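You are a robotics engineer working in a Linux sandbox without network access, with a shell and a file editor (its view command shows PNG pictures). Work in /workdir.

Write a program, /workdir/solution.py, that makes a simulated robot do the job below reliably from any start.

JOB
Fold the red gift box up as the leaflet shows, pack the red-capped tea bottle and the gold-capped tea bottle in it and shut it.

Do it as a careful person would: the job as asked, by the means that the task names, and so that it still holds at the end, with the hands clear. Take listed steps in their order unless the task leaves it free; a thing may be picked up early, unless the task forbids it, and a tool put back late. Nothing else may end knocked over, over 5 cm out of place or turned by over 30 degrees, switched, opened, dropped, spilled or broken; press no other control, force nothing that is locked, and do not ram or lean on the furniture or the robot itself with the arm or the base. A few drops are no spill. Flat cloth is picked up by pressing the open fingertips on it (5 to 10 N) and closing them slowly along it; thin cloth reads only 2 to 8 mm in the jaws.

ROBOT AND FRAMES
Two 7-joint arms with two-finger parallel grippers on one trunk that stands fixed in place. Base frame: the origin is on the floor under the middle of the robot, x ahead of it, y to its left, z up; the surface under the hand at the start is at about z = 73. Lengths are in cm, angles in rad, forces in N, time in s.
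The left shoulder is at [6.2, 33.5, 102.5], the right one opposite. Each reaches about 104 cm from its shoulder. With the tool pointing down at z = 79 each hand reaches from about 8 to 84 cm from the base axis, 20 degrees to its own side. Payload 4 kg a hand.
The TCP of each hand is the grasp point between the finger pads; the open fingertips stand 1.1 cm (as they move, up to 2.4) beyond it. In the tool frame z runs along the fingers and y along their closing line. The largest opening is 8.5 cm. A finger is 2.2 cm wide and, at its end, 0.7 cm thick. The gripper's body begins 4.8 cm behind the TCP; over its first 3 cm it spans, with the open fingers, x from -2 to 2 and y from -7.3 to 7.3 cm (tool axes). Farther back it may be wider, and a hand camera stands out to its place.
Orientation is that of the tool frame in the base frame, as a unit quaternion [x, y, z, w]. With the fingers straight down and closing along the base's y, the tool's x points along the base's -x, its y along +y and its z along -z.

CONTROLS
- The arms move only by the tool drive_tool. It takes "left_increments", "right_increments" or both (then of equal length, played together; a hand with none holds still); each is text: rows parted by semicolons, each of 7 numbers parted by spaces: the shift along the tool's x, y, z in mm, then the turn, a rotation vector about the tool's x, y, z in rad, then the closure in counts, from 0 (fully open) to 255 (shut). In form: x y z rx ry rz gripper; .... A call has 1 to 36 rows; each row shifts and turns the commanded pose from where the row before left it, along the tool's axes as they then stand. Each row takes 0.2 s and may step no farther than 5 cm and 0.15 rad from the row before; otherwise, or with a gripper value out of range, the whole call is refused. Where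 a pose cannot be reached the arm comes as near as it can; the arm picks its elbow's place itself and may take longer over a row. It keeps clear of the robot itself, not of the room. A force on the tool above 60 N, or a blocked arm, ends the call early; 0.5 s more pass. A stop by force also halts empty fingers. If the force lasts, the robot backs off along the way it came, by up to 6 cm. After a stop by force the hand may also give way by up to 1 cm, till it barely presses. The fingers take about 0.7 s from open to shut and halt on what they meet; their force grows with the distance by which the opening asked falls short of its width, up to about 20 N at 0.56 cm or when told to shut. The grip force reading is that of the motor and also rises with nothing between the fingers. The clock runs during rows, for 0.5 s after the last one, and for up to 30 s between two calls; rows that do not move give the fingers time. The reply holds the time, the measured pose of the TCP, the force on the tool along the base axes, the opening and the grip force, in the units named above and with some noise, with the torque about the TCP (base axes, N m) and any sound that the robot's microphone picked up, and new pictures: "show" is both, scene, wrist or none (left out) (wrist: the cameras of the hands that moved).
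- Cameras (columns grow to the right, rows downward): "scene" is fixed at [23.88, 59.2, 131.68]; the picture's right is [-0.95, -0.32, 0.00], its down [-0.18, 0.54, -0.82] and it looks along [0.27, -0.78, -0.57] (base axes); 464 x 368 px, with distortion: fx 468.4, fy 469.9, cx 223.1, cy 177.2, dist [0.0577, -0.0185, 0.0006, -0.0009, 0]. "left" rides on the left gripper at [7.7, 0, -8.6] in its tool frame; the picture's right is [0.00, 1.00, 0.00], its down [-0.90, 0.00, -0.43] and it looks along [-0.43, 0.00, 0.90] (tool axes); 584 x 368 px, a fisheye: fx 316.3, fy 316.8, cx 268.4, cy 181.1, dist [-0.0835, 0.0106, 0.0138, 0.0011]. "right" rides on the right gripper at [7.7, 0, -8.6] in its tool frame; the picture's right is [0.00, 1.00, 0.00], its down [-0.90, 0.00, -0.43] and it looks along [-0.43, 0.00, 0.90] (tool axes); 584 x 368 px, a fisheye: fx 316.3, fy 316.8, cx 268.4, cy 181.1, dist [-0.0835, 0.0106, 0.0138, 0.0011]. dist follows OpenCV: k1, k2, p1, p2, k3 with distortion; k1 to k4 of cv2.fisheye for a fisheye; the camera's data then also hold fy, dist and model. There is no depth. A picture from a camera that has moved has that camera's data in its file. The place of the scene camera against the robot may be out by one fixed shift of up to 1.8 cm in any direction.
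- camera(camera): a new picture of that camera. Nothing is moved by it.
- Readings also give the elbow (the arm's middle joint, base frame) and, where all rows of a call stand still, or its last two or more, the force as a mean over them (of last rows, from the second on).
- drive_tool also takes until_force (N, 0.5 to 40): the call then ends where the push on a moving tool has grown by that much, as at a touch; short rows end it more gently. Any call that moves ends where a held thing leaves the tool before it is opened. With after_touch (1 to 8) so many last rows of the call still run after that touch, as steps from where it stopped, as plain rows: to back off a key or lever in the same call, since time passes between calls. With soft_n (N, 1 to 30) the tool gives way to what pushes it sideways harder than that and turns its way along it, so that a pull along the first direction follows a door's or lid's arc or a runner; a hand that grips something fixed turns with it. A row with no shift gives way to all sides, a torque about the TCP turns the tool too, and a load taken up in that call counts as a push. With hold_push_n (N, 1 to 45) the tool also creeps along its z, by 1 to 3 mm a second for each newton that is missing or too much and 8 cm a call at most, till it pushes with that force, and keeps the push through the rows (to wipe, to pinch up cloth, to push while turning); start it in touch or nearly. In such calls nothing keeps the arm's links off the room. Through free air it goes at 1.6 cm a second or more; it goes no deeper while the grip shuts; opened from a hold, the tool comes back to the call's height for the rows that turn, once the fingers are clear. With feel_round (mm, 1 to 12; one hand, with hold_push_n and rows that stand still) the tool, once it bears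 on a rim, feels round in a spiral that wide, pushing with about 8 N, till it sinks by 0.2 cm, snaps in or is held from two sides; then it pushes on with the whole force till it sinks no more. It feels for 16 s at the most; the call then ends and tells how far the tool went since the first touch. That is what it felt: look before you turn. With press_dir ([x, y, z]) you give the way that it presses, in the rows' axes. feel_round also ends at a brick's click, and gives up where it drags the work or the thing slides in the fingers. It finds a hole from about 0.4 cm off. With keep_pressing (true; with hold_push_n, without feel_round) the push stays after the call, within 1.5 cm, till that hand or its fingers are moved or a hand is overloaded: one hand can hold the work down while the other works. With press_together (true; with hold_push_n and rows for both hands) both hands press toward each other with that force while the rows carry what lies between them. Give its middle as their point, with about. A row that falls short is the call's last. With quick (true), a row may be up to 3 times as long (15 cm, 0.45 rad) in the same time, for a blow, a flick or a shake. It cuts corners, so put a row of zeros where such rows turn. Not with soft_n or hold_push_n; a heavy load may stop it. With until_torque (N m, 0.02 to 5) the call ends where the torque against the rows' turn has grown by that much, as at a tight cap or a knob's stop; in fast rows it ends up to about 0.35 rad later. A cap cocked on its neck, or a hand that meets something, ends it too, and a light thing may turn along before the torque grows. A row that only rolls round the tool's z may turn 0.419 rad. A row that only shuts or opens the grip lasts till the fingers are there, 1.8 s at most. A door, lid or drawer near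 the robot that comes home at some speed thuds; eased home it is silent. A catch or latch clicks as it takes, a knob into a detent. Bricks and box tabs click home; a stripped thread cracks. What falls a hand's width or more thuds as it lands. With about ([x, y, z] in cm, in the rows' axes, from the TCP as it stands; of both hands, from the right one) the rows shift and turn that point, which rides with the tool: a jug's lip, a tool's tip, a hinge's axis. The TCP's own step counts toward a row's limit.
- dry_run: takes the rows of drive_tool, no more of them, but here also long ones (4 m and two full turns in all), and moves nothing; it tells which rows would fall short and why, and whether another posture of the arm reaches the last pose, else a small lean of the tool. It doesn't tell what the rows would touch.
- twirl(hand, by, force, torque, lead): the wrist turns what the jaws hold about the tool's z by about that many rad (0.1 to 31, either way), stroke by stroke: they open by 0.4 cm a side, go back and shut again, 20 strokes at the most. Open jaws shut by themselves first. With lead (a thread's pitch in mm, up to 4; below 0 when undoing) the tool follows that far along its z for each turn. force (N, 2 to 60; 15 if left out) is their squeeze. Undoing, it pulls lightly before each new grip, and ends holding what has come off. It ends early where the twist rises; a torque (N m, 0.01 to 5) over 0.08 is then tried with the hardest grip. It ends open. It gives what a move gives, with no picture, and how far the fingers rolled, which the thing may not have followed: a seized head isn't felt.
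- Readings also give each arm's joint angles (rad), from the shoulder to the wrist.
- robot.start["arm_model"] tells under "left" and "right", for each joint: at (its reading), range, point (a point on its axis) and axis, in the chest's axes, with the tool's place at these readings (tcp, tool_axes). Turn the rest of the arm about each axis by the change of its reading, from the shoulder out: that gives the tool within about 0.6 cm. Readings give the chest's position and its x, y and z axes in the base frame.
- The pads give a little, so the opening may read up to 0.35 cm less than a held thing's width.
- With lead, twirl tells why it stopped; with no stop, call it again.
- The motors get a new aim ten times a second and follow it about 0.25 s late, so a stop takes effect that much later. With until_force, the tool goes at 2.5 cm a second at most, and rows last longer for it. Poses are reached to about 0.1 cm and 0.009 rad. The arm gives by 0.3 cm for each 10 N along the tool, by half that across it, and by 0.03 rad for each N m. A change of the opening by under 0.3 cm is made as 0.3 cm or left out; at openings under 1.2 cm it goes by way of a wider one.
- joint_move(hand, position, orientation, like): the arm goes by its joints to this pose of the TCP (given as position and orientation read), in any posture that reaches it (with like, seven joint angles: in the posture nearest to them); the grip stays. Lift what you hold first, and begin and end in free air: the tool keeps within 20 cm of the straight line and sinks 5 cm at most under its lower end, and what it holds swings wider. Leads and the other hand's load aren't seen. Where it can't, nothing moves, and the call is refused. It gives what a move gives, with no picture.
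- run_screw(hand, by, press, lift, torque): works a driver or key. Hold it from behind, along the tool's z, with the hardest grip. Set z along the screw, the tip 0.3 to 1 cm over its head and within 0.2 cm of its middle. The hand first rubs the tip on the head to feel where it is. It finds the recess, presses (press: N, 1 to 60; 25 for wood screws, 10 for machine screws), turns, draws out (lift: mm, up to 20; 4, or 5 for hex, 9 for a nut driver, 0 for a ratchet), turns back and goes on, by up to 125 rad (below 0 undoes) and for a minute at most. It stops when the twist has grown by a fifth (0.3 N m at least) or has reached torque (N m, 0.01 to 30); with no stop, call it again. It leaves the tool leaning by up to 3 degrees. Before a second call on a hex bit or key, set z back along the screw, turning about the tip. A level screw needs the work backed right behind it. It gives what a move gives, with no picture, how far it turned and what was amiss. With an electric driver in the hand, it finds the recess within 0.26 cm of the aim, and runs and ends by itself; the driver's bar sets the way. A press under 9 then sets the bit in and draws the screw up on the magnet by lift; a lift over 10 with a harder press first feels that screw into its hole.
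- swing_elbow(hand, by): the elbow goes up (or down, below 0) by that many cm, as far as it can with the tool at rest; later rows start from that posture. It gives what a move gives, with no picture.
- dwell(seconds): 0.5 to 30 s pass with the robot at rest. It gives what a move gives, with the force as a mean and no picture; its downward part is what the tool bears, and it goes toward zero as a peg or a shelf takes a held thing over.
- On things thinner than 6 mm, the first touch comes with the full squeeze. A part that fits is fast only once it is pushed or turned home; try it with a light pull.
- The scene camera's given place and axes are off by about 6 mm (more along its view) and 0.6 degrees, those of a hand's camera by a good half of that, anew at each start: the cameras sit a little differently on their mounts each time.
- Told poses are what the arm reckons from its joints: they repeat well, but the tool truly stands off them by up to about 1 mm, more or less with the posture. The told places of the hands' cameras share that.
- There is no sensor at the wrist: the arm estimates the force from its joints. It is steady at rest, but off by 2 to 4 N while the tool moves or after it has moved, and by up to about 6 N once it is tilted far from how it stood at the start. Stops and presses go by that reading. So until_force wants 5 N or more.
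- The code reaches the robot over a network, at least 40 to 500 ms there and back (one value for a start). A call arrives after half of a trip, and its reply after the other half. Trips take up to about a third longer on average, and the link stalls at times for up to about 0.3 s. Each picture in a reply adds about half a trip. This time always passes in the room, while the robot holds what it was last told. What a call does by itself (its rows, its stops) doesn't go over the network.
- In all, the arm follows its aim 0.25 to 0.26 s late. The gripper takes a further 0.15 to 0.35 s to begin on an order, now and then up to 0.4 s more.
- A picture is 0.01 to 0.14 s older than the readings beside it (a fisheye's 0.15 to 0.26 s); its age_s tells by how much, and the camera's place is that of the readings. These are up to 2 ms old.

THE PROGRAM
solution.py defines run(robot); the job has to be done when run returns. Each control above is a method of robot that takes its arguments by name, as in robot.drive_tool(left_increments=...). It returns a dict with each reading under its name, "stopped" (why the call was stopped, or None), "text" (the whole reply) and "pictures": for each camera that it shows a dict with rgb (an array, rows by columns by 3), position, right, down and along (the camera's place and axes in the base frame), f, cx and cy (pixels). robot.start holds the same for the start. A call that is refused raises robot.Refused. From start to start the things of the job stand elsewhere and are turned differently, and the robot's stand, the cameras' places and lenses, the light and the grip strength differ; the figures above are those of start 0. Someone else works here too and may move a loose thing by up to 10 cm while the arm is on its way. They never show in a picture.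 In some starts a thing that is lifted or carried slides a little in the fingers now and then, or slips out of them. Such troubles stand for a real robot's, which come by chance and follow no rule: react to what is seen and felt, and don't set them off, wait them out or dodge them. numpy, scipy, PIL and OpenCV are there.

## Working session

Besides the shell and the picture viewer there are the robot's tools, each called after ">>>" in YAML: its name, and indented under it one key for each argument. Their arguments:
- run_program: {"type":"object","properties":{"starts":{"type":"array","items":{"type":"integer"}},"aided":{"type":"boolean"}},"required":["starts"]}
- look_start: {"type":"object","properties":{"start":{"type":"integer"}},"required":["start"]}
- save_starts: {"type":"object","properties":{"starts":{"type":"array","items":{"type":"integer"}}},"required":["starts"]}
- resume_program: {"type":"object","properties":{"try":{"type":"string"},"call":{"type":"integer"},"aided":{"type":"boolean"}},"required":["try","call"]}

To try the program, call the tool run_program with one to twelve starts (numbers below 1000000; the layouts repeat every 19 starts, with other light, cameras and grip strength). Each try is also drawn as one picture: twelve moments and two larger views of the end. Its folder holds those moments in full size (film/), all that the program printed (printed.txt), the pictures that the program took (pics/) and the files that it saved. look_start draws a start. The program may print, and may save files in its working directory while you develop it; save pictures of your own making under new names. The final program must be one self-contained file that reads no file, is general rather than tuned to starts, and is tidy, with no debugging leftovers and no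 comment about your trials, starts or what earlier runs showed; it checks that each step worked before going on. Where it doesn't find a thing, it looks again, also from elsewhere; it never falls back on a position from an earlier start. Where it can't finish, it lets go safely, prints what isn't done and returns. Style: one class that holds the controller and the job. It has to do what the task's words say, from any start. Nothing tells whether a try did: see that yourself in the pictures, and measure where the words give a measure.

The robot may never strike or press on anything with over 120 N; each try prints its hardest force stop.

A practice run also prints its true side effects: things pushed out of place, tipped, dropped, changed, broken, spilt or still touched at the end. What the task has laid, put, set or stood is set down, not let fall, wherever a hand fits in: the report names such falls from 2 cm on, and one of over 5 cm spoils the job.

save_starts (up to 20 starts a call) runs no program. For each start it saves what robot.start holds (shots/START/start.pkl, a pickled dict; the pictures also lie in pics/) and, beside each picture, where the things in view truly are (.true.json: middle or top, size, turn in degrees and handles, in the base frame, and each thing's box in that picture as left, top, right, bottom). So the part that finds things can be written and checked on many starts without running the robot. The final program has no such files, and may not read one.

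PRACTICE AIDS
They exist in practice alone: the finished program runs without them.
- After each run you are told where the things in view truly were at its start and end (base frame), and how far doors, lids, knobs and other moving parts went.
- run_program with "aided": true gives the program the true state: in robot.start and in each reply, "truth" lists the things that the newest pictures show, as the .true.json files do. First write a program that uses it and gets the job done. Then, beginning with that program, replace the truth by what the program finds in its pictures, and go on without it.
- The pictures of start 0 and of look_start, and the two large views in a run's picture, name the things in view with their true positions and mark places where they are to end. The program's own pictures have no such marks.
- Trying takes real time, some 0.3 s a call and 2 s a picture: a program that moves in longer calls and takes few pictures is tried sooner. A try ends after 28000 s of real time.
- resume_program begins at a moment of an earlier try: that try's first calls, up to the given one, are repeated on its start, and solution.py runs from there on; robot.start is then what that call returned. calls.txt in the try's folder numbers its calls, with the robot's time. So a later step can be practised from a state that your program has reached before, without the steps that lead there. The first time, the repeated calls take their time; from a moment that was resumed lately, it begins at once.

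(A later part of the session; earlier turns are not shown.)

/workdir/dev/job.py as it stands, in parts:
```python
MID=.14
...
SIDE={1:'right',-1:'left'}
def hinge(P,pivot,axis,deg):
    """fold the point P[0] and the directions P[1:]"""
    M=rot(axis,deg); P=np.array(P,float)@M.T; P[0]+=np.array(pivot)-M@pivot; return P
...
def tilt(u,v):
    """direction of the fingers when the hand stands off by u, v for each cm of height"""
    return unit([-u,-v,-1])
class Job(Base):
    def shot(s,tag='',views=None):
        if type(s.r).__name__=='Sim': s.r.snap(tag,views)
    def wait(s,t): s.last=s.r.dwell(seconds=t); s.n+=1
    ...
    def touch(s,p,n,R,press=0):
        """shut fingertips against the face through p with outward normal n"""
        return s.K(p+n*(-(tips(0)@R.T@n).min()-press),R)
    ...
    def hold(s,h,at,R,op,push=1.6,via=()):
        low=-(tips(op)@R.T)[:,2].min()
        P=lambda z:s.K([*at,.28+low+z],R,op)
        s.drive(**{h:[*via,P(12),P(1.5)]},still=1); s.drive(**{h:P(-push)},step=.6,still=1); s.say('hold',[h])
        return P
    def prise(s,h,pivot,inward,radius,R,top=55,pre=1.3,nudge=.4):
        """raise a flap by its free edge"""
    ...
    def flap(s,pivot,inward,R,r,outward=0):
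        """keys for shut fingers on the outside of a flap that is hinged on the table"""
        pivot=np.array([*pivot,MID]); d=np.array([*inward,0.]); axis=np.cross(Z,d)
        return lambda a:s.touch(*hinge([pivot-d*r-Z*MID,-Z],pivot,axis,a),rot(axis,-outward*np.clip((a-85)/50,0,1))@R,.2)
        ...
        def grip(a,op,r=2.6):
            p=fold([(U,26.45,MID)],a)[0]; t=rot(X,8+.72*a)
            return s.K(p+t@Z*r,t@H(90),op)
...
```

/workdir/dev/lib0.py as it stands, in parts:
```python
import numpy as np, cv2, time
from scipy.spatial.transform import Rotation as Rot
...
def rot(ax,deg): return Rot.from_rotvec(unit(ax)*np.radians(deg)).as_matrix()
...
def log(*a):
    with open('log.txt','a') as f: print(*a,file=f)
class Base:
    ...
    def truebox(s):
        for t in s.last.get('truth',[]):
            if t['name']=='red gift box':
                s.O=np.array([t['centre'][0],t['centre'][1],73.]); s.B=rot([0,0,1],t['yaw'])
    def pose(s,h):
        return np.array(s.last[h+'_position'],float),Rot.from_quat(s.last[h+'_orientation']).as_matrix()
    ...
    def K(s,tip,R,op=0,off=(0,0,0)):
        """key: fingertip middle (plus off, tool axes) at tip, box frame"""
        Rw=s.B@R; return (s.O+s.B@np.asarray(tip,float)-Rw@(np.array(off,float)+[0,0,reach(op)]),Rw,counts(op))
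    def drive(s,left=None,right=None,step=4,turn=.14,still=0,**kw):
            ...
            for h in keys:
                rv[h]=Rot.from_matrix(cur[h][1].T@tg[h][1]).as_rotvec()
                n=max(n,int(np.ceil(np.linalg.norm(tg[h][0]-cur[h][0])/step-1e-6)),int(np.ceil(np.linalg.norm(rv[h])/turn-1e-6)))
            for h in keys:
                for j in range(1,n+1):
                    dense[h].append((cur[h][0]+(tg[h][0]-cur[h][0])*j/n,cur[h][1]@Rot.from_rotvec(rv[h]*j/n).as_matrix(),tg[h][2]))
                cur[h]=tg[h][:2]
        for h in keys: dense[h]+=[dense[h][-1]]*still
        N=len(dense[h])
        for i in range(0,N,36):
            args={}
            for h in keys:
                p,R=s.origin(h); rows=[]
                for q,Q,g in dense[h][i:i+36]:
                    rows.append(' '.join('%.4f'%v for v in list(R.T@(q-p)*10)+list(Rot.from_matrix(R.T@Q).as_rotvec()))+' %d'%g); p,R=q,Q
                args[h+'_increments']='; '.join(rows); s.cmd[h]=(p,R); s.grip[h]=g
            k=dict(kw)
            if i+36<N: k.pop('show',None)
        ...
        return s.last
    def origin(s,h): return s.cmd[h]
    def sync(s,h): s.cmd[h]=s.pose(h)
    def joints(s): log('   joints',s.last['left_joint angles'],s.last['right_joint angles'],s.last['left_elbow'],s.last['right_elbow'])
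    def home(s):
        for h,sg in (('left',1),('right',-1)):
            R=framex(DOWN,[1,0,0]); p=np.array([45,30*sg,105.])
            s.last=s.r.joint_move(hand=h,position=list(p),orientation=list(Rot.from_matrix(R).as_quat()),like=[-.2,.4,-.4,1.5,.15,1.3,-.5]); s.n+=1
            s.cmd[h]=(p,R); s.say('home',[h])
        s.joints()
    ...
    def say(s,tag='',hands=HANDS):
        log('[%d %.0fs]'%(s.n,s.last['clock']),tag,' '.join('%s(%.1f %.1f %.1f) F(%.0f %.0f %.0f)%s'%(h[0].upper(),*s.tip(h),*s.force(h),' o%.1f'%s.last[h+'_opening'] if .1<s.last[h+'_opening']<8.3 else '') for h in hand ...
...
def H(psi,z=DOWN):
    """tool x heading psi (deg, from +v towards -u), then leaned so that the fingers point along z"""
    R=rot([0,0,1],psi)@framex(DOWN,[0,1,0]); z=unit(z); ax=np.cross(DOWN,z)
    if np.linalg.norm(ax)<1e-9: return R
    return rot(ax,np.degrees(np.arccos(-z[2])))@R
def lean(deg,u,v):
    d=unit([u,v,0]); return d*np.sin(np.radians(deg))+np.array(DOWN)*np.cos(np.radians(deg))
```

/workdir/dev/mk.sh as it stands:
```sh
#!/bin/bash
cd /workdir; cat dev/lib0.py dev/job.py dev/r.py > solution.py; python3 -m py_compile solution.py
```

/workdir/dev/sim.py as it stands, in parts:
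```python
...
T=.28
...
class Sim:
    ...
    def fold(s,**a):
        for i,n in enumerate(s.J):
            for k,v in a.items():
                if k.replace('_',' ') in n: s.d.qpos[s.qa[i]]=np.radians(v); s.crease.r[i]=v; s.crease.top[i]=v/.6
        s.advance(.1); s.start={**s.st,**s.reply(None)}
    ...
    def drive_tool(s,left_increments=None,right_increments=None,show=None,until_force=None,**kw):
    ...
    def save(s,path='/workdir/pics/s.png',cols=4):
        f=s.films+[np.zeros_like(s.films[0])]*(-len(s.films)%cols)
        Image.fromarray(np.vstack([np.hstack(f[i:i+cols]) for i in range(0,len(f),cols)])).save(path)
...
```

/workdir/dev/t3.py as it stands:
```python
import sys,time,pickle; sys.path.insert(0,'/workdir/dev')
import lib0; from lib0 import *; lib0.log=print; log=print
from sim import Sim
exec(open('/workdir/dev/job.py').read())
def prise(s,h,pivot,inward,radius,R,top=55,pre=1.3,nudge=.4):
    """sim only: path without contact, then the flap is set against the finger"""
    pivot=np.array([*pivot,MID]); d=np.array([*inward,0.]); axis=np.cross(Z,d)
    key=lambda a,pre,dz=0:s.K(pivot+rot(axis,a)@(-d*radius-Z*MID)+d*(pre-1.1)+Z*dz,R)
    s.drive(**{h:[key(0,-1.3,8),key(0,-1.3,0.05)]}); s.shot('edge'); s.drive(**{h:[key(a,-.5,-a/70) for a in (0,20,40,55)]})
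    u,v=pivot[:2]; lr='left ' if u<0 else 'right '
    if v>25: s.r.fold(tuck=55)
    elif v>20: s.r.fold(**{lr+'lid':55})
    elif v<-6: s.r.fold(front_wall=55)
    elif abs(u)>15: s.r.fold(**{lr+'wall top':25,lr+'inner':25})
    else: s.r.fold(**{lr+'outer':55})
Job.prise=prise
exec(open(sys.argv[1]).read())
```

```bash
cd /workdir; python3 - <<'EOF'
s=open('dev/lib0.py').read()
old=s[s.index("        N=len(dense[h])\n"):s.index("    def origin(s,h)")]
new='''        N=len(dense[h]); i=0
        while i<N:
            args={}
            for h in keys:
                p,R=s.origin(h); rows=[]
                for q,Q,g in dense[h][i:i+36]:
                    rows.append(' '.join('%.4f'%v for v in list(R.T@(q-p)*10)+list(Rot.from_matrix(R.T@Q).as_rotvec()))+' %d'%g); p,R=q,Q
                args[h+'_increments']='; '.join(rows); s.cmd[h]=(p,R); s.grip[h]=g
            k=dict(kw)
            if i+36<N: k.pop('show',None)
            s.last=s.r.drive_tool(**args,**k); s.n+=1; i+=36
            lost='left the tool' in (s.last['stopped'] or '')
            for l in s.last['text'].split('\\n'):
                if not l.startswith(('left_','right_','clock','chest','left joints allow','right joints allow','stops so far')) and not (lost and not s.carrying): log('   !',l[:250])
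            if s.last['stopped'] or any(a in kw for a in ('hold_push_n','soft_n')):
                for h in keys: s.cmd[h]=s.pose(h)
            if 'out of reach' in s.last['text']: s.say('ABORT'); s.joints(); raise SystemError('reach')
            if lost and not s.carrying:
                row=i-36+int(re.search(r'row (\\d+)',s.last['text']).group(1))-1
                return s.drive(**{h:dense[h][row:] for h in keys},step=step,turn=turn,**kw)
            if s.last['stopped']: break
        return s.last
'''
s=s.replace(old,new).replace("import numpy as np, cv2, time","import numpy as np, cv2, time, re").replace("s.n=0\n","s.n=0; s.carrying=False\n")
open('dev/lib0.py','w').write(s)
s=open('dev/job.py').read()
s+='''    def ear(s,g,e,wall,top=156):
        w=SIDE[g]; Rw=rot(np.cross(Z,[0,-e,0]),wall-90)
        def key(a,off=0,up=0):
            p,n=hinge([(g*(9.3+4.8),e*(6.7+2.3+up),0),-Z],(g*9.3,0,MID),np.cross(Z,[-g,0,0]),a)
            p,n=hinge([p,n],(0,e*6.7,MID),np.cross(Z,[0,-e,0]),wall)
            R=Rw@H(-90*g,tilt(g*np.interp(a,[0,90,155],[.35,.65,.8]),e*np.interp(a,[0,90,155],[.45,-.2,-.55])))
            return s.touch(p,n,R,.1-off)
        s.drive(**{w:[key(0,3,12),key(0,1.5,0)]},still=1); s.shot('start')
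        s.drive(**{w:[key(a) for a in np.linspace(0,90,7)]},step=.8); s.say('90',[w]); s.shot('90')
        s.drive(**{w:[key(a) for a in np.linspace(90,top,6)[1:]]},step=.8); s.wait(6); s.say('over',[w]); s.shot('over')
        s.drive(**{w:[key(a) for a in np.linspace(top,85,5)[1:]]+[key(80,2),key(80,4,8)]},step=2); s.say('rest',[w])
    def ears(s,g):
        w,h=SIDE[g],SIDE[-g]; Rh=H(-90*g,lean(18,g,0))
        s.drive(**{w:s.K([20*g,0,22],H(-90*g,tilt(.3*g,0))),h:s.K([-9*g,-1,24],Rh,6)})
        P=s.hold(h,(-3*g,-.5),Rh,6)
        s.ear(g,1,72); s.ear(g,-1,76)
        s.drive(**{h:[P(2),P(14)]})
'''
open('dev/job.py','w').write(s)
EOF
cat > /tmp/a.py <<'EOF'
robot=Sim(5,box=(50,0,-90),bottles=[(60,43),(60,-43)]); robot.views=[(50,30,(0,2,8),50)]; robot.fold(front_wall=78,back_wall=74,wing=93,tuck=100)
j=Job(robot); j.truebox(); j.home(); j.ears(1); j.joints(); j.ears(-1); j.joints()
robot.save(cols=4)
EOF
time python3 dev/t3.py /tmp/a.py | cut -c1-220
```

```text
[1 1s] home L(-30.0 -5.0 30.9) F(0 0 0) | @50.0,0.0,-90 Lwing=93 Rwing=93 bwall=74 fwall=78 tuck=100
[2 1s] home R(30.0 -5.0 30.9) F(0 0 0) | @50.0,0.0,-90 Lwing=93 Rwing=93 bwall=74 fwall=78 tuck=100
   joints [-0.3, 0.24, -0.48, 1.6, 0.11, 1.33, -0.19] [-0.3, 0.24, -0.48, 1.6, 0.11, 1.33, -0.19] [15, 37, 143] [15, -37, 143]
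[5 8s] hold L(-3.0 -0.5 0.6) F(3 -0 44) o6.2 | @50.0,0.0,-90 Lwing=93 Rwing=93 bwall=73 fwall=78 tuck=100
   ! right hand OUT OF REACH 19.5 q=[ 0.06  1.81  0.27  0.03 -0.84  2.04 -2.12]
   ! right arm low: elbow z 92 wrist z 83
   ! right hand OUT OF REACH 0.9 q=[ 0.22  1.48  0.75  0.37 -1.12  2.04 -1.65]
   ! touch: L_vis>tuck flap 0, L_palm>left lid wing 0
[7 14s] 90 R(10.4 2.9 3.8) F(2 1 -0) | @50.0,0.1,-90 Lwing=93 Rbear=90 Rwing=93 bwall=81 fwall=78 lid=-0.6 tuck=101
   ! touch: L_vis>tuck flap 0, Rb_coup>right lid wing 1
[9 23s] over R(5.3 4.8 3.2) F(1 -1 1) | @50.0,0.1,-90 Lwing=93 Rbear=149 Rwing=98 bwall=64 fwall=78 tuck=101
[10 25s] rest R(15.2 6.2 11.1) F(0 0 0) | @50.0,0.1,-90 Lwing=93 Rbear=86 Rwing=96 bwall=66 fwall=78 tuck=101
   ! right hand OUT OF REACH 18.7 q=[ 0.93  0.99  0.56  2.53 -2.87  1.34  0.67]
   ! right wrist near shoulder
   ! right hand OUT OF REACH 4.2 q=[ 0.52  0.77  0.34  2.53 -2.58  0.91  0.76]
   ! right wrist near shoulder
   ! touch: La_coup>front wall 1
[12 32s] 90 R(10.4 -2.6 3.5) F(2 -1 0) | @50.0,0.1,-90 Lwing=93 Rbear=84 Rfear=89 Rwing=94 bwall=69 fwall=86 tuck=100
[14 41s] over R(5.3 -4.6 3.1) F(1 1 1) | @50.0,0.1,-90 Lwing=93 Rbear=82 Rfear=151 Rwing=93 bwall=71 fwall=72 tuck=100
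[15 43s] rest R(15.2 -5.5 11.1) F(0 0 0) | @50.0,0.1,-90 Lwing=93 Rbear=82 Rfear=87 Rwing=93 bwall=71 fwall=74 tuck=100
   joints [-0.04, 0.71, -0.77, 1.63, 0.29, 0.8, 0.83] [0.08, 0.49, 0.09, 2.14, -1.05, 0.7, -0.61] [33, 35, 135] [26, -32, 140]
[19 54s] hold R(3.0 -0.5 0.6) F(-3 -0 43) o6.2 | @50.0,0.1,-90 Lwing=93 Rbear=81 Rfear=84 Rwing=93 bwall=72 fwall=77 tuck=100
   ! left hand OUT OF REACH 11.3 q=[ 0.04  1.58  1.82  0.03 -2.35  2.04 -2.  ]
   ! left arm low: elbow z 90 wrist z 80
   ! left hand OUT OF REACH 4.0 q=[ 0.35  1.49  1.22  0.62 -1.5   2.04 -1.46]
   ! touch: R_vis>tuck flap 0
[21 60s] 90 L(-10.4 2.9 3.8) F(-2 1 -0) | @50.0,0.1,-90 Lbear=90 Lwing=93 Rbear=81 Rfear=83 Rwing=93 bwall=81 fwall=78 lid=-0.6 tuck=101
   ! touch: R_vis>tuck flap 0, La_coup>left lid wing 1
[23 69s] over L(-5.3 4.8 3.2) F(-1 -1 1) | @50.0,0.0,-90 Lbear=150 Lwing=98 Rbear=80 Rfear=82 Rwing=93 bwall=64 fwall=78 tuck=101
[24 72s] rest L(-15.2 6.2 11.1) F(0 0 0) | @50.0,0.0,-90 Lbear=86 Lwing=97 Rbear=80 Rfear=82 Rwing=93 bwall=66 fwall=78 tuck=101
   ! left hand OUT OF REACH 16.6 q=[ 1.3   1.4   1.25  2.53 -2.47  1.64  0.06]
   ! left wrist near shoulder
   ! left hand OUT OF REACH 0.8 q=[ 1.04  1.2   1.31  2.53 -2.05  1.53  0.06]
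   ! left wrist near shoulder
   ! touch: Rb_coup>front wall 1
[26 78s] 90 L(-10.4 -2.6 3.5) F(-2 -1 0) | @50.0,0.0,-90 Lbear=84 Lfear=90 Lwing=94 Rbear=80 Rfear=82 Rwing=93 bwall=69 fwall=86 tuck=100
[28 87s] over L(-5.3 -4.6 3.1) F(-1 1 1) | @50.0,0.0,-90 Lbear=82 Lfear=151 Lwing=93 Rbear=80 Rfear=81 Rwing=93 bwall=71 fwall=72 tuck=100
[29 89s] rest L(-15.2 -5.5 11.1) F(0 0 0) | @50.0,0.0,-90 Lbear=82 Lfear=87 Lwing=93 Rbear=80 Rfear=81 Rwing=93 bwall=71 fwall=74 tuck=100
   joints [0.87, 0.95, 1.41, 2.17, -1.41, 1.59, -0.3] [0.2, 0.6, -0.35, 1.64, -0.12, 0.79, 1.17] [29, 7, 126] [29, -29, 137]
real	0m7.656s
user	0m7.655s
sys	0m0.088s
```

View /workdir/pics/s.png

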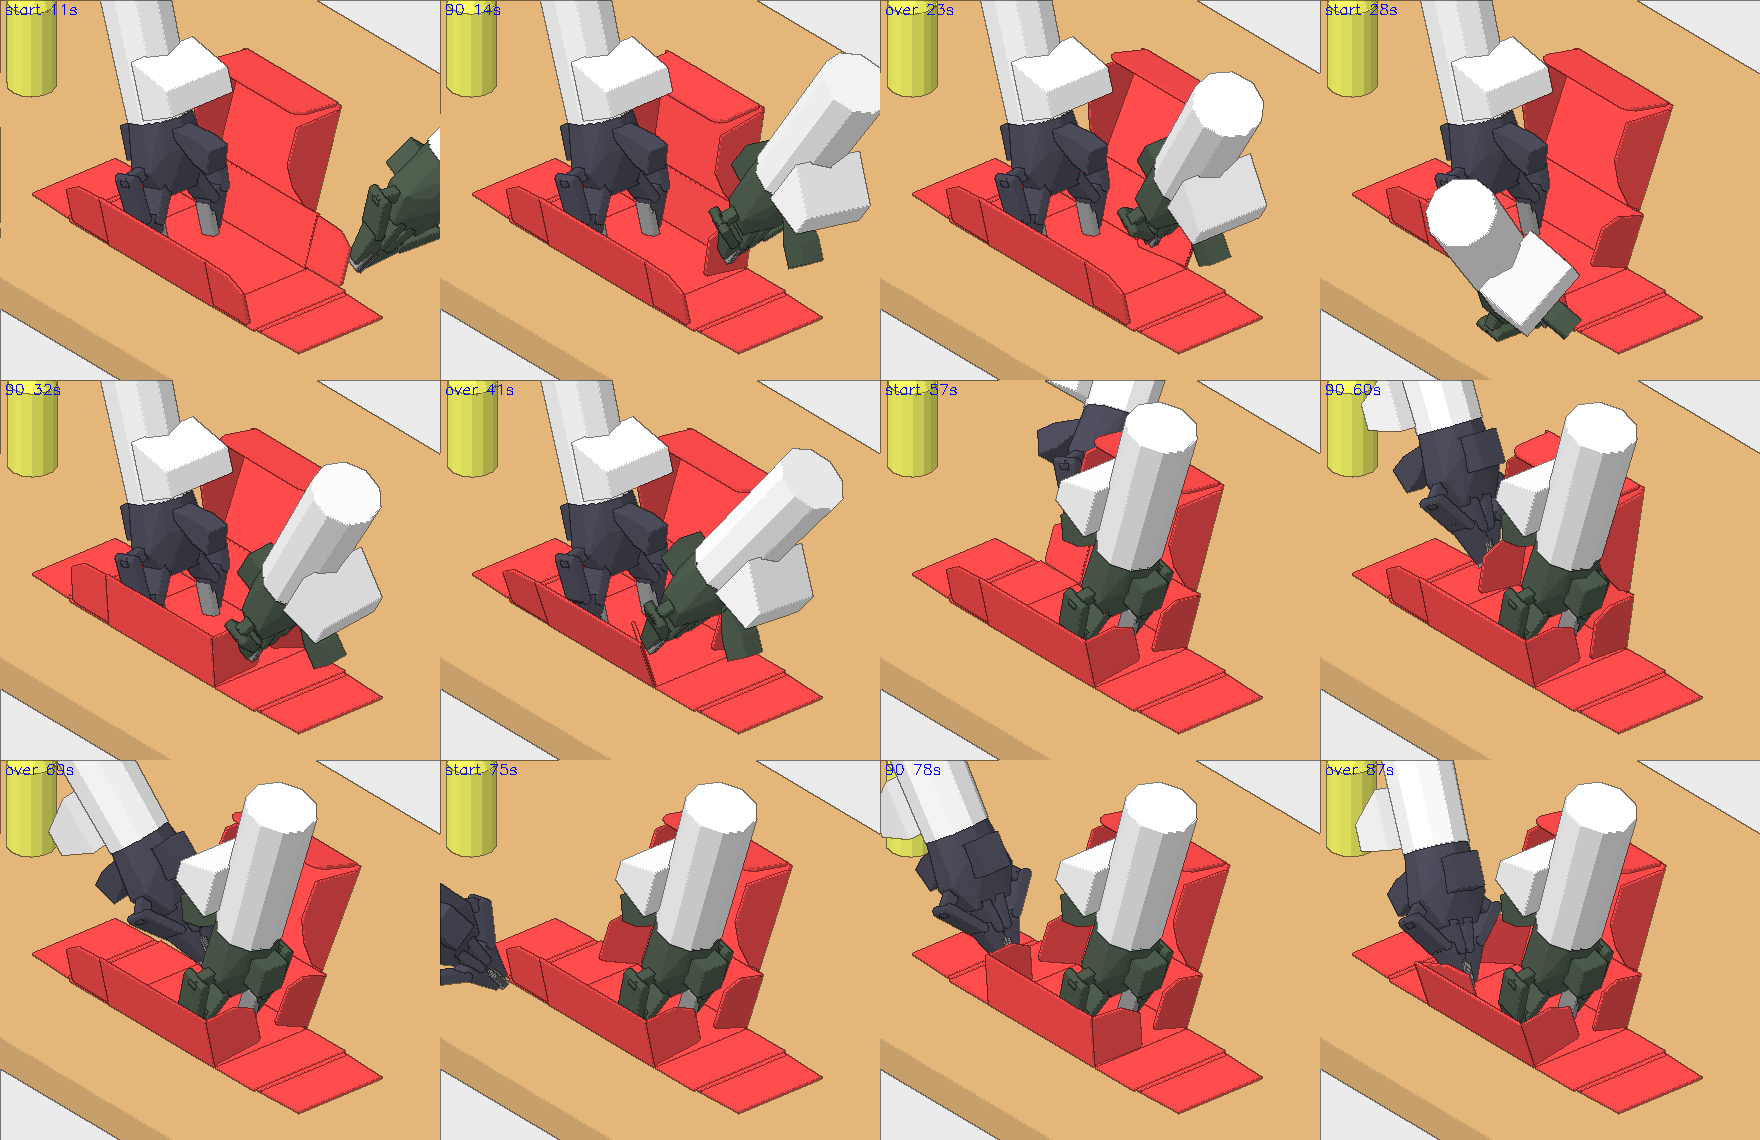

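```bash
cd /workdir; python3 - <<'EOF'
s=open('dev/job.py').read()
a=s.index("    def ear(")
s=s[:a]+'''    def ear(s,g,e,wall,top=160):
        w=SIDE[g]
        def key(a,off=0,up=0):
            p,n=hinge([(g*(9.3+4.8),e*(6.7+2.3),0),-Z],(g*9.3,0,MID),np.cross(Z,[-g,0,0]),a)
            p,n=hinge([p,n],(0,e*6.7,MID),np.cross(Z,[0,-e,0]),wall)
            at=lambda *v:np.interp(a,[0,90,155],v)
            R=H(-g*at(0,80,100 if e>0 else 80),tilt(g*at(.35,.65,.85),e*at(.22,.05,-.22)))
            return s.touch(p+Z*up,n,R,.1-off)
        s.drive(**{w:[key(0,2.5,10),key(0,1.5,0)]},still=1); s.shot('start')
        s.drive(**{w:[key(a) for a in np.linspace(0,90,7)]},step=.8); s.say('90',[w]); s.shot('90')
        s.drive(**{w:[key(a) for a in np.linspace(90,top,6)[1:]]},step=.8); s.wait(6); s.say('over',[w]); s.shot('over')
        s.drive(**{w:[key(a) for a in np.linspace(top,85,5)[1:]]+[key(80,2),key(80,4,9)]},step=2); s.say('rest',[w])
    def ears(s,g):
        w,h=SIDE[g],SIDE[-g]; Rh=H(-90*g,lean(18,g,0))
        s.drive(**{w:s.K([20*g,0,22],H(-60*g,tilt(.3*g,0))),h:s.K([-9*g,-1,24],Rh,6)})
        P=s.hold(h,(-3*g,-.5),Rh,6)
        s.ear(g,1,74); s.ear(g,-1,78)
        s.drive(**{h:[P(2),P(14)]})
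    def inner(s,g):
        w,h=SIDE[g],SIDE[-g]; Rh=H(90*g,lean(4,g,0)); R=H(-90*g)
        s.drive(**{w:s.K([27*g,0,16],R),h:[s.K([-4*g,-8,26],H(0),7),s.K([8*g,-2,16],Rh,7)]})
        P=s.hold(h,(11.9*g,0),Rh,7); s.joints()
        pivot=(16.6*g,0); s.prise(w,pivot,(-g,0),6.95,R); s.shot('55')
        key=s.flap(pivot,(-g,0),R,5.6,90)
        s.drive(**{w:[key(a) for a in (92,100,105)]},step=.7); s.wait(5); s.say('over',[w]); s.shot('over')
        s.drive(**{w:[key(90),s.K([25*g,0,6],R),s.K([27*g,0,18],R)]},step=2); s.say('rest',[w])
        s.drive(**{h:[P(2),P(14)]})
    def roll(s,g):
        w,h=SIDE[g],SIDE[-g]; Rh=H(-90*g,lean(18,g,0)); V=-1.5
        def key(u,z,t,op):
            return s.K([g*u,V,z],H(180,lean(t,-g,0)),op,off=(0,g*op/2,0))
        def wall(a,r,t,press=0):
            p=hinge([(9.62+r,0,0)],(9.62,0,MID),-Y,a+press)[0]; return key(p[0],p[2],t,8.5)
        def both(a,r,z):
            p=hinge([(8.93+0,0,6.85-r),-X]*1,(8.93+.3,0,6.85),Y,180-a); q=p[0]+p[1]*MID
            d=np.array([9.7-q[0],q[2]-z]); return key(9.7,z,np.degrees(np.arctan2(d[1],d[0])),np.linalg.norm(d))
        s.drive(**{h:[s.K([-4*g,-8,26],H(0),6),s.K([-9*g,-2,24],Rh,6)],w:[s.K([27*g,-3,20],H(0)),s.K([27*g,-3,20],H(90*g)),s.K([27*g,-3,20],H(170*g),8.5)]}); s.joints()
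        P=s.hold(h,(-3.5*g,-.5),Rh,6)
        s.drive(**{w:[key(25,8,42,8.5),key(25,.8,42,8.5),key(18,.65,42,8.5)]},still=1); s.shot('under'); s.joints()
        s.drive(**{w:[key(16.7,.65,42,8.5)]+[wall(a,r,t) for a,r,t in ((12,7.1,42),(24,7,44),(36,6.8,47),(48,6.4,50))]},step=.5,still=1); s.say('48',[w]); s.shot('48')
        s.drive(**{w:[wall(a,r,t) for a,r,t in ((60,6,53),(75,5.6,55),(90,5.4,55))]},step=.7,still=1); s.say('90',[w]); s.shot('90'); s.joints()
        for a,r,z in ((60,5.2,5.2),(90,4.6,4.6),(120,4.2,4),(150,4,3.4),(170,4,3)):
            s.drive(**{w:both(a,r,z)},step=.5,turn=.08,still=2); s.say('roll%d'%a,[w]); s.shot('roll%d'%a)
        s.drive(**{w:s.K([9.28*g,V,2.6],H(180),0)},step=.5,still=3); s.say('squeeze',[w]); s.shot('squeeze'); s.joints()
        s.drive(**{w:s.K([9.28*g,V,2.6],H(180),3)},still=2); s.say('open',[w])
        s.drive(**{w:[s.K([9.28*g,V,9],H(180),3),s.K([20*g,-6,22],H(170*g),3)],h:[P(2),P(14)]})
        s.drive(**{w:[s.K([20*g,-6,22],H(90*g)),s.K([20*g,-6,22],H(0))]}); s.say('done',[w])
'''
open('dev/job.py','w').write(s)
EOF
cat > /tmp/a.py <<'EOF'
robot=Sim(5,box=(50,0,-90),bottles=[(60,43),(60,-43)]); robot.views=[(50,30,(0,2,8),50)]; robot.fold(front_wall=78,back_wall=74,wing=93,tuck=100)
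j=Job(robot); j.truebox(); j.home(); j.ears(1); j.joints(); j.ears(-1); j.joints(); robot.films=[]; robot.fold(ear=90); robot.views=[(15,20,(8,0,8),40)]
print('-----'); j.inner(1); j.roll(1)
robot.save(cols=4)
EOF
time python3 dev/t3.py /tmp/a.py | sed 's/[LR]wing=[0-9]* //g; s/ tuck=.*//' | cut -c1-200
```

```text
[1 1s] home L(-30.0 -5.0 30.9) F(0 0 0) | @50.0,0.0,-90 bwall=74 fwall=78
[2 1s] home R(30.0 -5.0 30.9) F(0 0 0) | @50.0,0.0,-90 bwall=74 fwall=78
   joints [-0.3, 0.24, -0.48, 1.6, 0.11, 1.33, -0.19] [-0.3, 0.24, -0.48, 1.6, 0.11, 1.33, -0.19] [15, 37, 143] [15, -37, 143]
[5 8s] hold L(-3.0 -0.5 0.6) F(3 -0 44) o6.2 | @50.0,0.0,-90 bwall=73 fwall=78
[7 14s] 90 R(10.4 2.7 3.7) F(2 0 -0) | @50.0,0.1,-90 Rbear=89 bwall=77 fwall=78
   ! touch: Rb_coup>right lid wing 1
[9 23s] over R(5.1 4.9 3.1) F(1 -1 1) | @50.0,0.1,-90 Rbear=152 bwall=65 fwall=78
[10 26s] rest R(15.1 3.6 12.4) F(0 0 0) | @50.0,0.1,-90 Rbear=87 bwall=67 fwall=78
   ! touch: La_coup>front wall 2
[12 33s] 90 R(10.4 -2.5 3.4) F(2 -1 0) | @50.0,0.1,-90 Rbear=85 Rfear=89 bwall=69 fwall=86
[14 41s] over R(5.2 -4.6 2.9) F(1 1 1) | @50.0,0.1,-90 Rbear=84 Rfear=153 bwall=71 fwall=71
[15 44s] rest R(15.2 -3.4 12.2) F(0 0 0) | @50.0,0.1,-90 Rbear=83 Rfear=88 bwall=71 fwall=74
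   joints [-0.04, 0.71, -0.77, 1.63, 0.29, 0.8, 0.83] [-0.41, 0.59, -0.58, 2.0, -0.44, 0.56, -0.95] [33, 35, 135] [27, -43, 138]
[19 55s] hold R(3.0 -0.5 0.6) F(-3 -0 44) o6.2 | @50.0,0.1,-90 Rbear=82 Rfear=85 bwall=72 fwall=77
[21 61s] 90 L(-10.4 2.7 3.7) F(-2 0 -0) | @50.0,0.1,-90 Lbear=90 Rbear=82 Rfear=84 bwall=78 fwall=78
   ! touch: La_coup>left lid wing 1
[23 70s] over L(-5.2 4.9 3.1) F(-1 -1 1) | @50.0,0.0,-90 Lbear=152 Rbear=82 Rfear=83 bwall=65 fwall=78
[24 73s] rest L(-15.2 3.6 12.4) F(0 0 0) | @50.0,0.0,-90 Lbear=88 Rbear=82 Rfear=83 bwall=67 fwall=78
   ! touch: Rb_coup>front wall 2
[26 79s] 90 L(-10.4 -2.5 3.4) F(-2 -1 0) | @50.0,0.0,-90 Lbear=85 Lfear=90 Rbear=82 Rfear=83 bwall=69 fwall=86
[28 88s] over L(-5.2 -4.6 2.9) F(-1 1 1) | @50.0,-0.0,-90 Lbear=84 Lfear=153 Rbear=82 Rfear=82 bwall=71 fwall=71
[29 91s] rest L(-15.2 -3.4 12.2) F(0 0 0) | @50.0,-0.0,-90 Lbear=83 Lfear=88 Rbear=82 Rfear=82 bwall=71 fwall=74
   joints [-0.28, 0.55, -0.39, 2.01, -0.62, 0.62, -0.78] [-0.16, 0.82, -1.03, 1.62, 0.57, 0.88, 0.61] [27, 40, 138] [36, -39, 131]
-----
[33 104s] hold L(11.9 -0.0 0.3) F(1 -1 41) o7.4 | @50.0,0.0,-90 Lbear=90 Lfear=90 Rbear=90 Rfear=90 bwall=72 fwall=78
   joints [0.76, 1.05, -0.02, 1.18, -0.05, 0.87, -2.31] [0.08, 0.46, -0.08, 1.72, 0.04, 0.97, -1.74] [33, 8, 123] [25, -32, 140]
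   ! touch: R_plug>left_wrist 3
[37 114s] over R(15.9 -0.0 5.7) F(3 -0 1) | @50.0,0.1,-90 Lbear=90 Lfear=90 Rbear=90 Rfear=90 Rin=46 Rtop=61 bwall=72 fwall=78
   ! touch: L_plug>righta_link 3, R_plug>left_wrist 7
[38 118s] rest R(27.0 -0.0 18.0) F(0 0 0) | @50.0,0.1,-90 Lbear=90 Lfear=90 Rbear=90 Rfear=90 Rin=26 Rtop=31 bwall=72 fwall=78
   joints [-0.25, 0.54, -0.88, 1.6, 0.16, 1.03, 0.97] [-0.59, 0.65, -1.17, 1.75, 0.64, 1.19, 2.2] [26, 39, 139] [26, -48, 136]
[42 131s] hold L(-3.6 -0.5 0.6) F(3 -0 44) o6.2 | @50.0,0.1,-90 Lbear=90 Lfear=90 Rbear=90 Rfear=90 Rin=25 Rtop=29 bwall=72 fwall=78
   ! the force on the tool passed its limit
   joints [0.06, 0.95, -0.58, 1.74, 0.41, 0.44, 0.81] [-1.03, 1.43, -1.2, 1.79, 0.75, 0.81, 2.85] [40, 32, 127] [27, -69, 109]
   ! the force on the tool passed its limit
[44 135s] 48 R(26.8 -1.5 3.0) F(0 -0 1) | @50.0,0.1,-90 Lbear=90 Lfear=90 Rbear=90 Rfear=90 Rin=25 Rtop=29 bwall=72 fwall=78
   ! the force on the tool passed its limit
[45 138s] 90 R(18.5 -1.5 3.6) F(0 0 0) | @50.0,0.1,-90 Lbear=90 Lfear=90 Rbear=90 Rfear=90 Rin=25 Rtop=29 bwall=72 fwall=78
   joints [0.06, 0.95, -0.58, 1.74, 0.41, 0.44, 0.81] [-0.9, 1.5, -1.22, 1.86, 0.74, 0.62, 2.75] [40, 32, 127] [31, -66, 106]
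   ! touch: R_palm>right inner wall 30
[46 142s] roll60 R(13.3 -1.5 3.2) F(30 -1 2) o7.4 | @50.0,0.7,-90 Lbear=90 Lfear=90 Rbear=90 Rfear=90 Rin=21 Rout=2.9 Rtop=43 bwall=72 fwall=78
   ! touch: R_palm>right inner wall 20
[47 143s] roll90 R(12.8 -1.5 3.4) F(15 -0 1) o6.2 | @50.0,0.8,-90 Lbear=90 Lfear=90 Rbear=90 Rfear=90 Rin=21 Rout=15 Rtop=41 bwall=72 fwall=78
   ! touch: R_palm>right inner wall 7
[48 145s] roll120 R(12.4 -1.5 3.7) F(17 -0 5) o5.0 | @50.0,0.8,-90 Lbear=90 Lfear=90 Rbear=90 Rfear=90 Rin=23 Rout=28 Rtop=42 bwall=72 fwall=78
   ! touch: R_palm>right inner wall 17
[49 147s] roll150 R(12.0 -1.5 4.1) F(29 -0 20) o4.0 | @50.0,0.9,-90 Lbear=90 Lfear=90 Rbear=90 Rfear=93 Rin=18 Rout=39 Rtop=47 bwall=72 fwall=78
   ! touch: R_palm>right inner wall 17
[50 148s] roll170 R(11.4 -1.5 4.1) F(31 -0 25) o4.5 | @50.0,1.0,-90 Lbear=90 Lfear=90 Rbear=90 Rfear=104 Rin=22 Rout=42 Rtop=50 bwall=72 fwall=78
   ! touch: R_palm>right inner wall 41, Ra_link>right inner wall 15
[51 150s] squeeze R(9.9 -1.5 3.9) F(21 0 23) o5.5 | @50.0,1.1,-90 Lbear=90 Lfear=90 Rbear=90 Rfear=121 Rin=41 Rout=53 Rtop=42 bwall=72 fwall=79
   joints [0.06, 0.95, -0.58, 1.74, 0.41, 0.44, 0.81] [0.05, 0.91, -0.76, 1.68, 0.79, 0.88, 1.99] [40, 32, 127] [39, -32, 129]
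   ! touch: R_palm>right inner wall 11, Ra_link>right inner wall 12
[52 151s] open R(9.9 -1.5 3.8) F(19 0 21) o5.7 | @50.0,1.1,-90 Lbear=90 Lfear=90 Rbear=90 Rfear=122 Rin=42 Rout=52 Rtop=43 bwall=72 fwall=79
   ! touch: R_palm>right inner wall 12, Ra_link>right inner wall 27
[54 158s] done R(20.0 -6.0 22.0) F(0 0 0) | @50.3,7.7,-91 Lbear=90 Lfear=90 Rbear=90 Rfear=93 Rin=25 Rout=22 Rtop=30 bwall=72 fwall=77
real	0m12.084s
user	0m12.059s
sys	0m0.114s
```

View /workdir/pics/s.png

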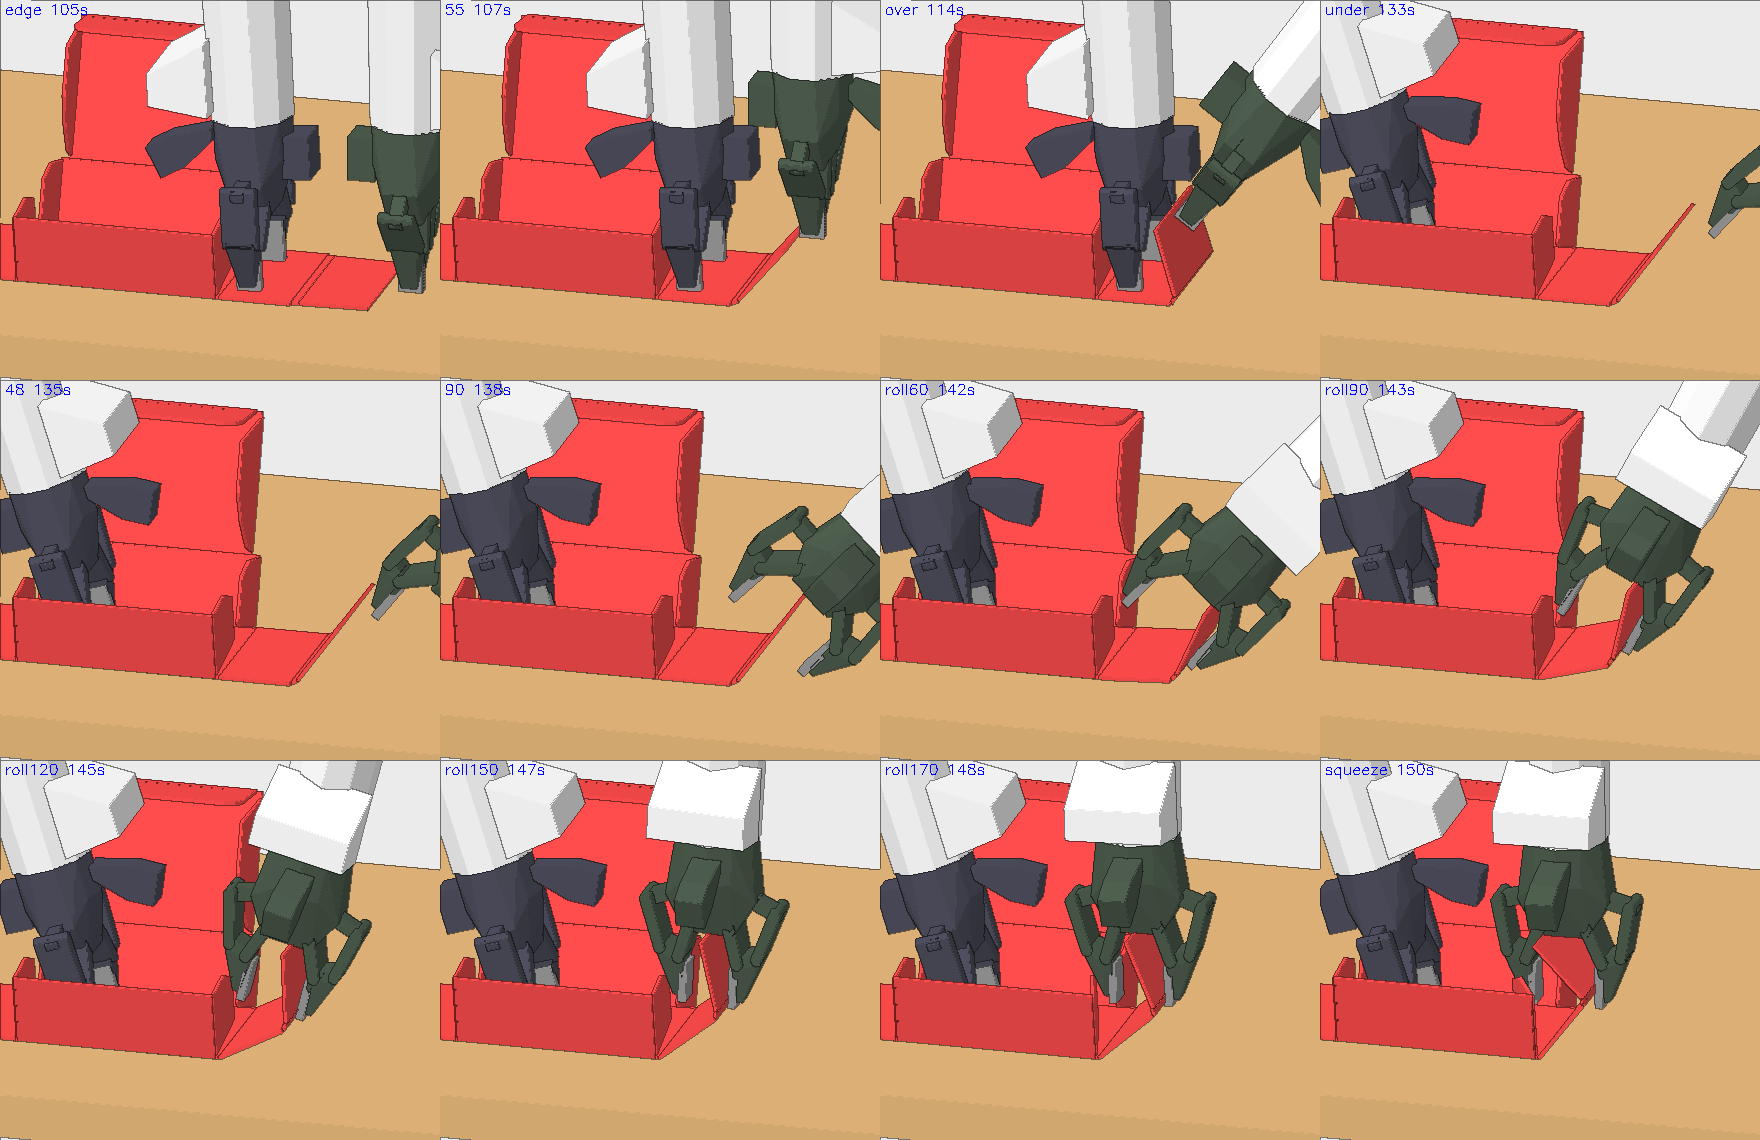

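```bash
cd /workdir; python3 - <<'EOF'
s=open('dev/job.py').read()
a=s.index("    def inner(")
s=s[:a]+'''    def inner(s,g):
        w,h=SIDE[g],SIDE[-g]; Rh=H(90*g,lean(30,0,1)); R=H(-90*g)
        s.drive(**{w:s.K([27*g,0,16],R),h:[s.K([-2*g,-6,24],H(0,lean(20,0,1))),s.K([11.7*g,-3,14],Rh)]})
        P=s.hold(h,(11.7*g,.3),Rh,0); s.joints()
        pivot=(16.6*g,0); s.prise(w,pivot,(-g,0),6.95,R); s.shot('55')
        key=s.flap(pivot,(-g,0),R,5.6,25)
        s.drive(**{w:[key(a) for a in (85,95,105,115)]},step=.7); s.wait(5); s.say('over',[w]); s.shot('over')
        s.drive(**{w:[key(90),s.K([25*g,0,6],R),s.K([27*g,0,18],R)]},step=2); s.say('rest',[w])
        s.drive(**{h:[P(2),P(14)]})
    def roll(s,g):
        w,h=SIDE[g],SIDE[-g]; Rh=H(-90*g,lean(18,g,0)); V=-1
        def key(u,z,t,op,back=0):
            return s.K([g*u,V,z],H(0,lean(t,-g,0))@rot(Y,back),op,off=(0,g*op/2,0))
        def wall(a,r,t,back=0):
            p=hinge([(9.62+r,0,0)],(9.62,0,MID),-Y,a)[0]; return key(p[0],p[2],t,8.5,back)
        def both(a,r,z,back):
            p=hinge([(8.93,0,6.85-r),-X],(8.93+.3,0,6.85),Y,180-a); q=p[0]+p[1]*MID
            d=np.array([9.7-q[0],q[2]-z]); return key(9.7,z,np.degrees(np.arctan2(d[1],d[0])),np.linalg.norm(d),back)
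        s.drive(**{h:[s.K([0,-6,24],H(0,lean(20,0,1)),6),s.K([-9*g,-2,24],Rh,6)],w:key(27,12,42,8.5)})
        P=s.hold(h,(-3.5*g,-.5),Rh,6)
        s.drive(**{w:[key(27,5,42,8.5),key(23,.8,42,8.5),key(18,.65,42,8.5)]},still=1); s.shot('under'); s.joints()
        s.drive(**{w:[key(16.7,.65,42,8.5)]+[wall(a,r,t) for a,r,t in ((12,7.1,42),(24,7,44),(36,6.8,47),(48,6.4,50))]},step=.5,still=1); s.say('48',[w]); s.shot('48')
        s.drive(**{w:[wall(*a) for a in ((60,6,53,5),(75,5.6,55,10),(90,5.4,55,15))]},step=.7,still=1); s.say('90',[w]); s.shot('90'); s.joints()
        for a in ((60,5.2,5.2,18),(90,4.6,4.6,24),(120,4.2,4,30),(150,4,3.4,33),(170,4,3,33)):
            s.drive(**{w:both(*a)},step=.5,turn=.08,still=2); s.say('roll%d'%a[0],[w]); s.shot('roll%d'%a[0])
        R=H(0)@rot(Y,33)
        s.drive(**{w:s.K([9.28*g,V,2.6],R,0)},step=.5,still=3); s.say('squeeze',[w]); s.shot('squeeze'); s.joints()
        s.drive(**{w:s.K([9.28*g,V,2.6],R,3)},still=2); s.say('open',[w])
        s.drive(**{w:[s.K([9.28*g,V-2,9],R,3),s.K([22*g,-4,18],H(0),3)],h:[P(2),P(14)]}); s.say('done',[w])
'''
open('dev/job.py','w').write(s)
EOF
cat > /tmp/a.py <<'EOF'
robot=Sim(5,box=(50,0,-90),bottles=[(60,43),(60,-43)]); robot.fold(front_wall=76,back_wall=70,wing=93,tuck=100,ear=90); robot.views=[(15,20,(8,0,8),40)]
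j=Job(robot); j.truebox(); j.home(); j.inner(1); j.roll(1)
robot.save(cols=4)
EOF
time python3 dev/t3.py /tmp/a.py | sed 's/[LR]wing=9[0-9]* //g; s/L.ear=90 //g; s/ tuck=.*//' | cut -c1-200
```

```text
[1 1s] home L(-30.0 -5.0 30.9) F(0 0 0) | @50.0,0.0,-90 Rbear=90 Rfear=90 bwall=70 fwall=76
[2 1s] home R(30.0 -5.0 30.9) F(0 0 0) | @50.0,0.0,-90 Rbear=90 Rfear=90 bwall=70 fwall=76
   joints [-0.3, 0.24, -0.48, 1.6, 0.11, 1.33, -0.19] [-0.3, 0.24, -0.48, 1.6, 0.11, 1.33, -0.19] [15, 37, 143] [15, -37, 143]
[5 10s] hold L(11.7 0.2 0.4) F(-0 1 40) | @50.0,0.0,-90 Rbear=90 Rfear=90 Rtop=0.4 bwall=69 fwall=76
   joints [1.21, 0.98, 0.34, 1.58, 0.48, 0.39, -3.05] [0.03, 0.46, -0.14, 1.71, 0.08, 0.97, -1.78] [19, 0, 126] [25, -33, 140]
   ! touch: L_plug>righta_coup 14, L_palm>right front ear 1, L_plug>righta_drv 4, L_palm>right inner wall 4
[9 21s] over R(15.1 0.0 5.7) F(5 2 3) | @49.9,0.1,-90 Rbear=90 Rfear=91 Rin=50 Rtop=67 bwall=68 fwall=76
   ! touch: L_plug>righta_drv 4
[10 24s] rest R(27.0 -0.0 18.0) F(0 0 0) | @49.9,0.1,-90 Rbear=90 Rfear=91 Rin=26 Rtop=34 bwall=68 fwall=76
[14 35s] hold L(-3.5 -0.5 0.6) F(3 0 43) o6.2 | @49.9,0.1,-90 Rbear=90 Rfear=90 Rin=25 Rtop=32 bwall=68 fwall=76
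   joints [0.05, 0.95, -0.58, 1.74, 0.42, 0.44, 0.81] [-0.59, 1.08, -0.8, 1.9, -0.1, 0.43, 0.2] [40, 32, 127] [36, -54, 123]
   ! touch: Ra_link>right inner wall 1, R_palm>right inner wall 6
[16 41s] 48 R(12.0 -1.0 8.4) F(16 -0 6) | @49.9,0.2,-90 Rbear=90 Rfear=90 Rin=4.0 Rout=42 Rtop=11 bwall=68 fwall=76
   ! touch: R_palm>right inner wall 48, Ra_link>right inner wall 36
[17 44s] 90 R(7.7 -0.9 9.3) F(7 4 8) | @49.8,0.3,-90 Rbear=118 Rfear=124 Rin=-35 Rout=102 Rtop=-37 bwall=67 fwall=72
   joints [0.05, 0.95, -0.58, 1.74, 0.42, 0.44, 0.81] [-0.69, 1.25, -1.09, 2.17, -0.18, -0.12, 0.27] [40, 32, 127] [36, -59, 116]
   ! touch: R_palm>right inner wall 29, Ra_link>right inner wall 29
[18 45s] roll60 R(7.6 -1.0 7.8) F(7 1 9) o6.7 | @49.8,0.3,-91 Rbear=124 Rfear=127 Rin=-36 Rout=106 Rtop=-38 bwall=65 fwall=68
   ! touch: R_palm>right inner wall 15, Ra_link>right inner wall 5
[19 47s] roll90 R(7.4 -1.0 6.3) F(8 2 11) o5.8 | @49.8,0.3,-91 Rbear=133 Rfear=135 Rin=-40 Rout=117 Rtop=-42 bwall=57 fwall=60
   ! touch: R_palm>right inner wall 18, Ra_link>right inner wall 7
[20 49s] roll120 R(7.6 -1.0 5.3) F(3 5 20) o4.9 | @49.8,0.3,-91 Rbear=140 Rfear=142 Rin=-44 Rout=125 Rtop=-46 bwall=50 fwall=54
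   ! touch: R_palm>right inner wall 24, Ra_link>right inner wall 30
[21 50s] roll150 R(8.0 -1.2 5.0) F(-8 7 34) o5.9 | @49.7,0.3,-91 Rbear=143 Rfear=145 Rin=-47 Rout=128 Rtop=-47 bwall=49 fwall=52 lid=-0.4
   ! touch: R_palm>right inner wall 21, Ra_link>right inner wall 20
[22 52s] roll170 R(8.7 -1.4 4.6) F(-6 4 31) o6.8 | @49.7,0.2,-92 Rbear=139 Rfear=142 Rin=-50 Rout=126 Rtop=-48 bwall=49 fwall=52 lid=-0.4
   ! touch: R_palm>right inner wall 7, Ra_link>right inner wall 28
[23 53s] squeeze R(9.2 -1.6 4.2) F(-2 2 27) o7.3 | @49.7,0.2,-92 Rbear=135 Rfear=137 Rin=-52 Rout=123 Rtop=-50 bwall=49 fwall=53 lid=-0.4
   joints [0.05, 0.95, -0.58, 1.74, 0.42, 0.44, 0.81] [0.51, 0.75, -0.34, 2.2, -1.18, -0.64, 0.54] [40, 32, 127] [31, -19, 133]
   ! touch: R_palm>right inner wall 2, Ra_link>right inner wall 30
[24 55s] open R(9.2 -1.6 4.1) F(-0 0 26) o7.4 | @49.7,0.2,-92 Rbear=135 Rfear=138 Rin=-53 Rout=123 Rtop=-50 bwall=49 fwall=54 lid=-0.4
   ! touch: R_palm>right inner wall 8, Ra_link>right inner wall 41
[25 57s] done R(22.0 -4.0 18.0) F(-0 0 -0) o3.1 | @43.9,-10.3,-95 t32 Lfear=85 Lin=1.3 Lout=2.1 Ltop=1.4 Rbear=95 Rfear=95 Rin=-15 Rout=75 Rtop=-11 bwall=66 fwall=73 lid=-0.5
real	0m5.115s
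user	0m5.195s
sys	0m0.086s
```

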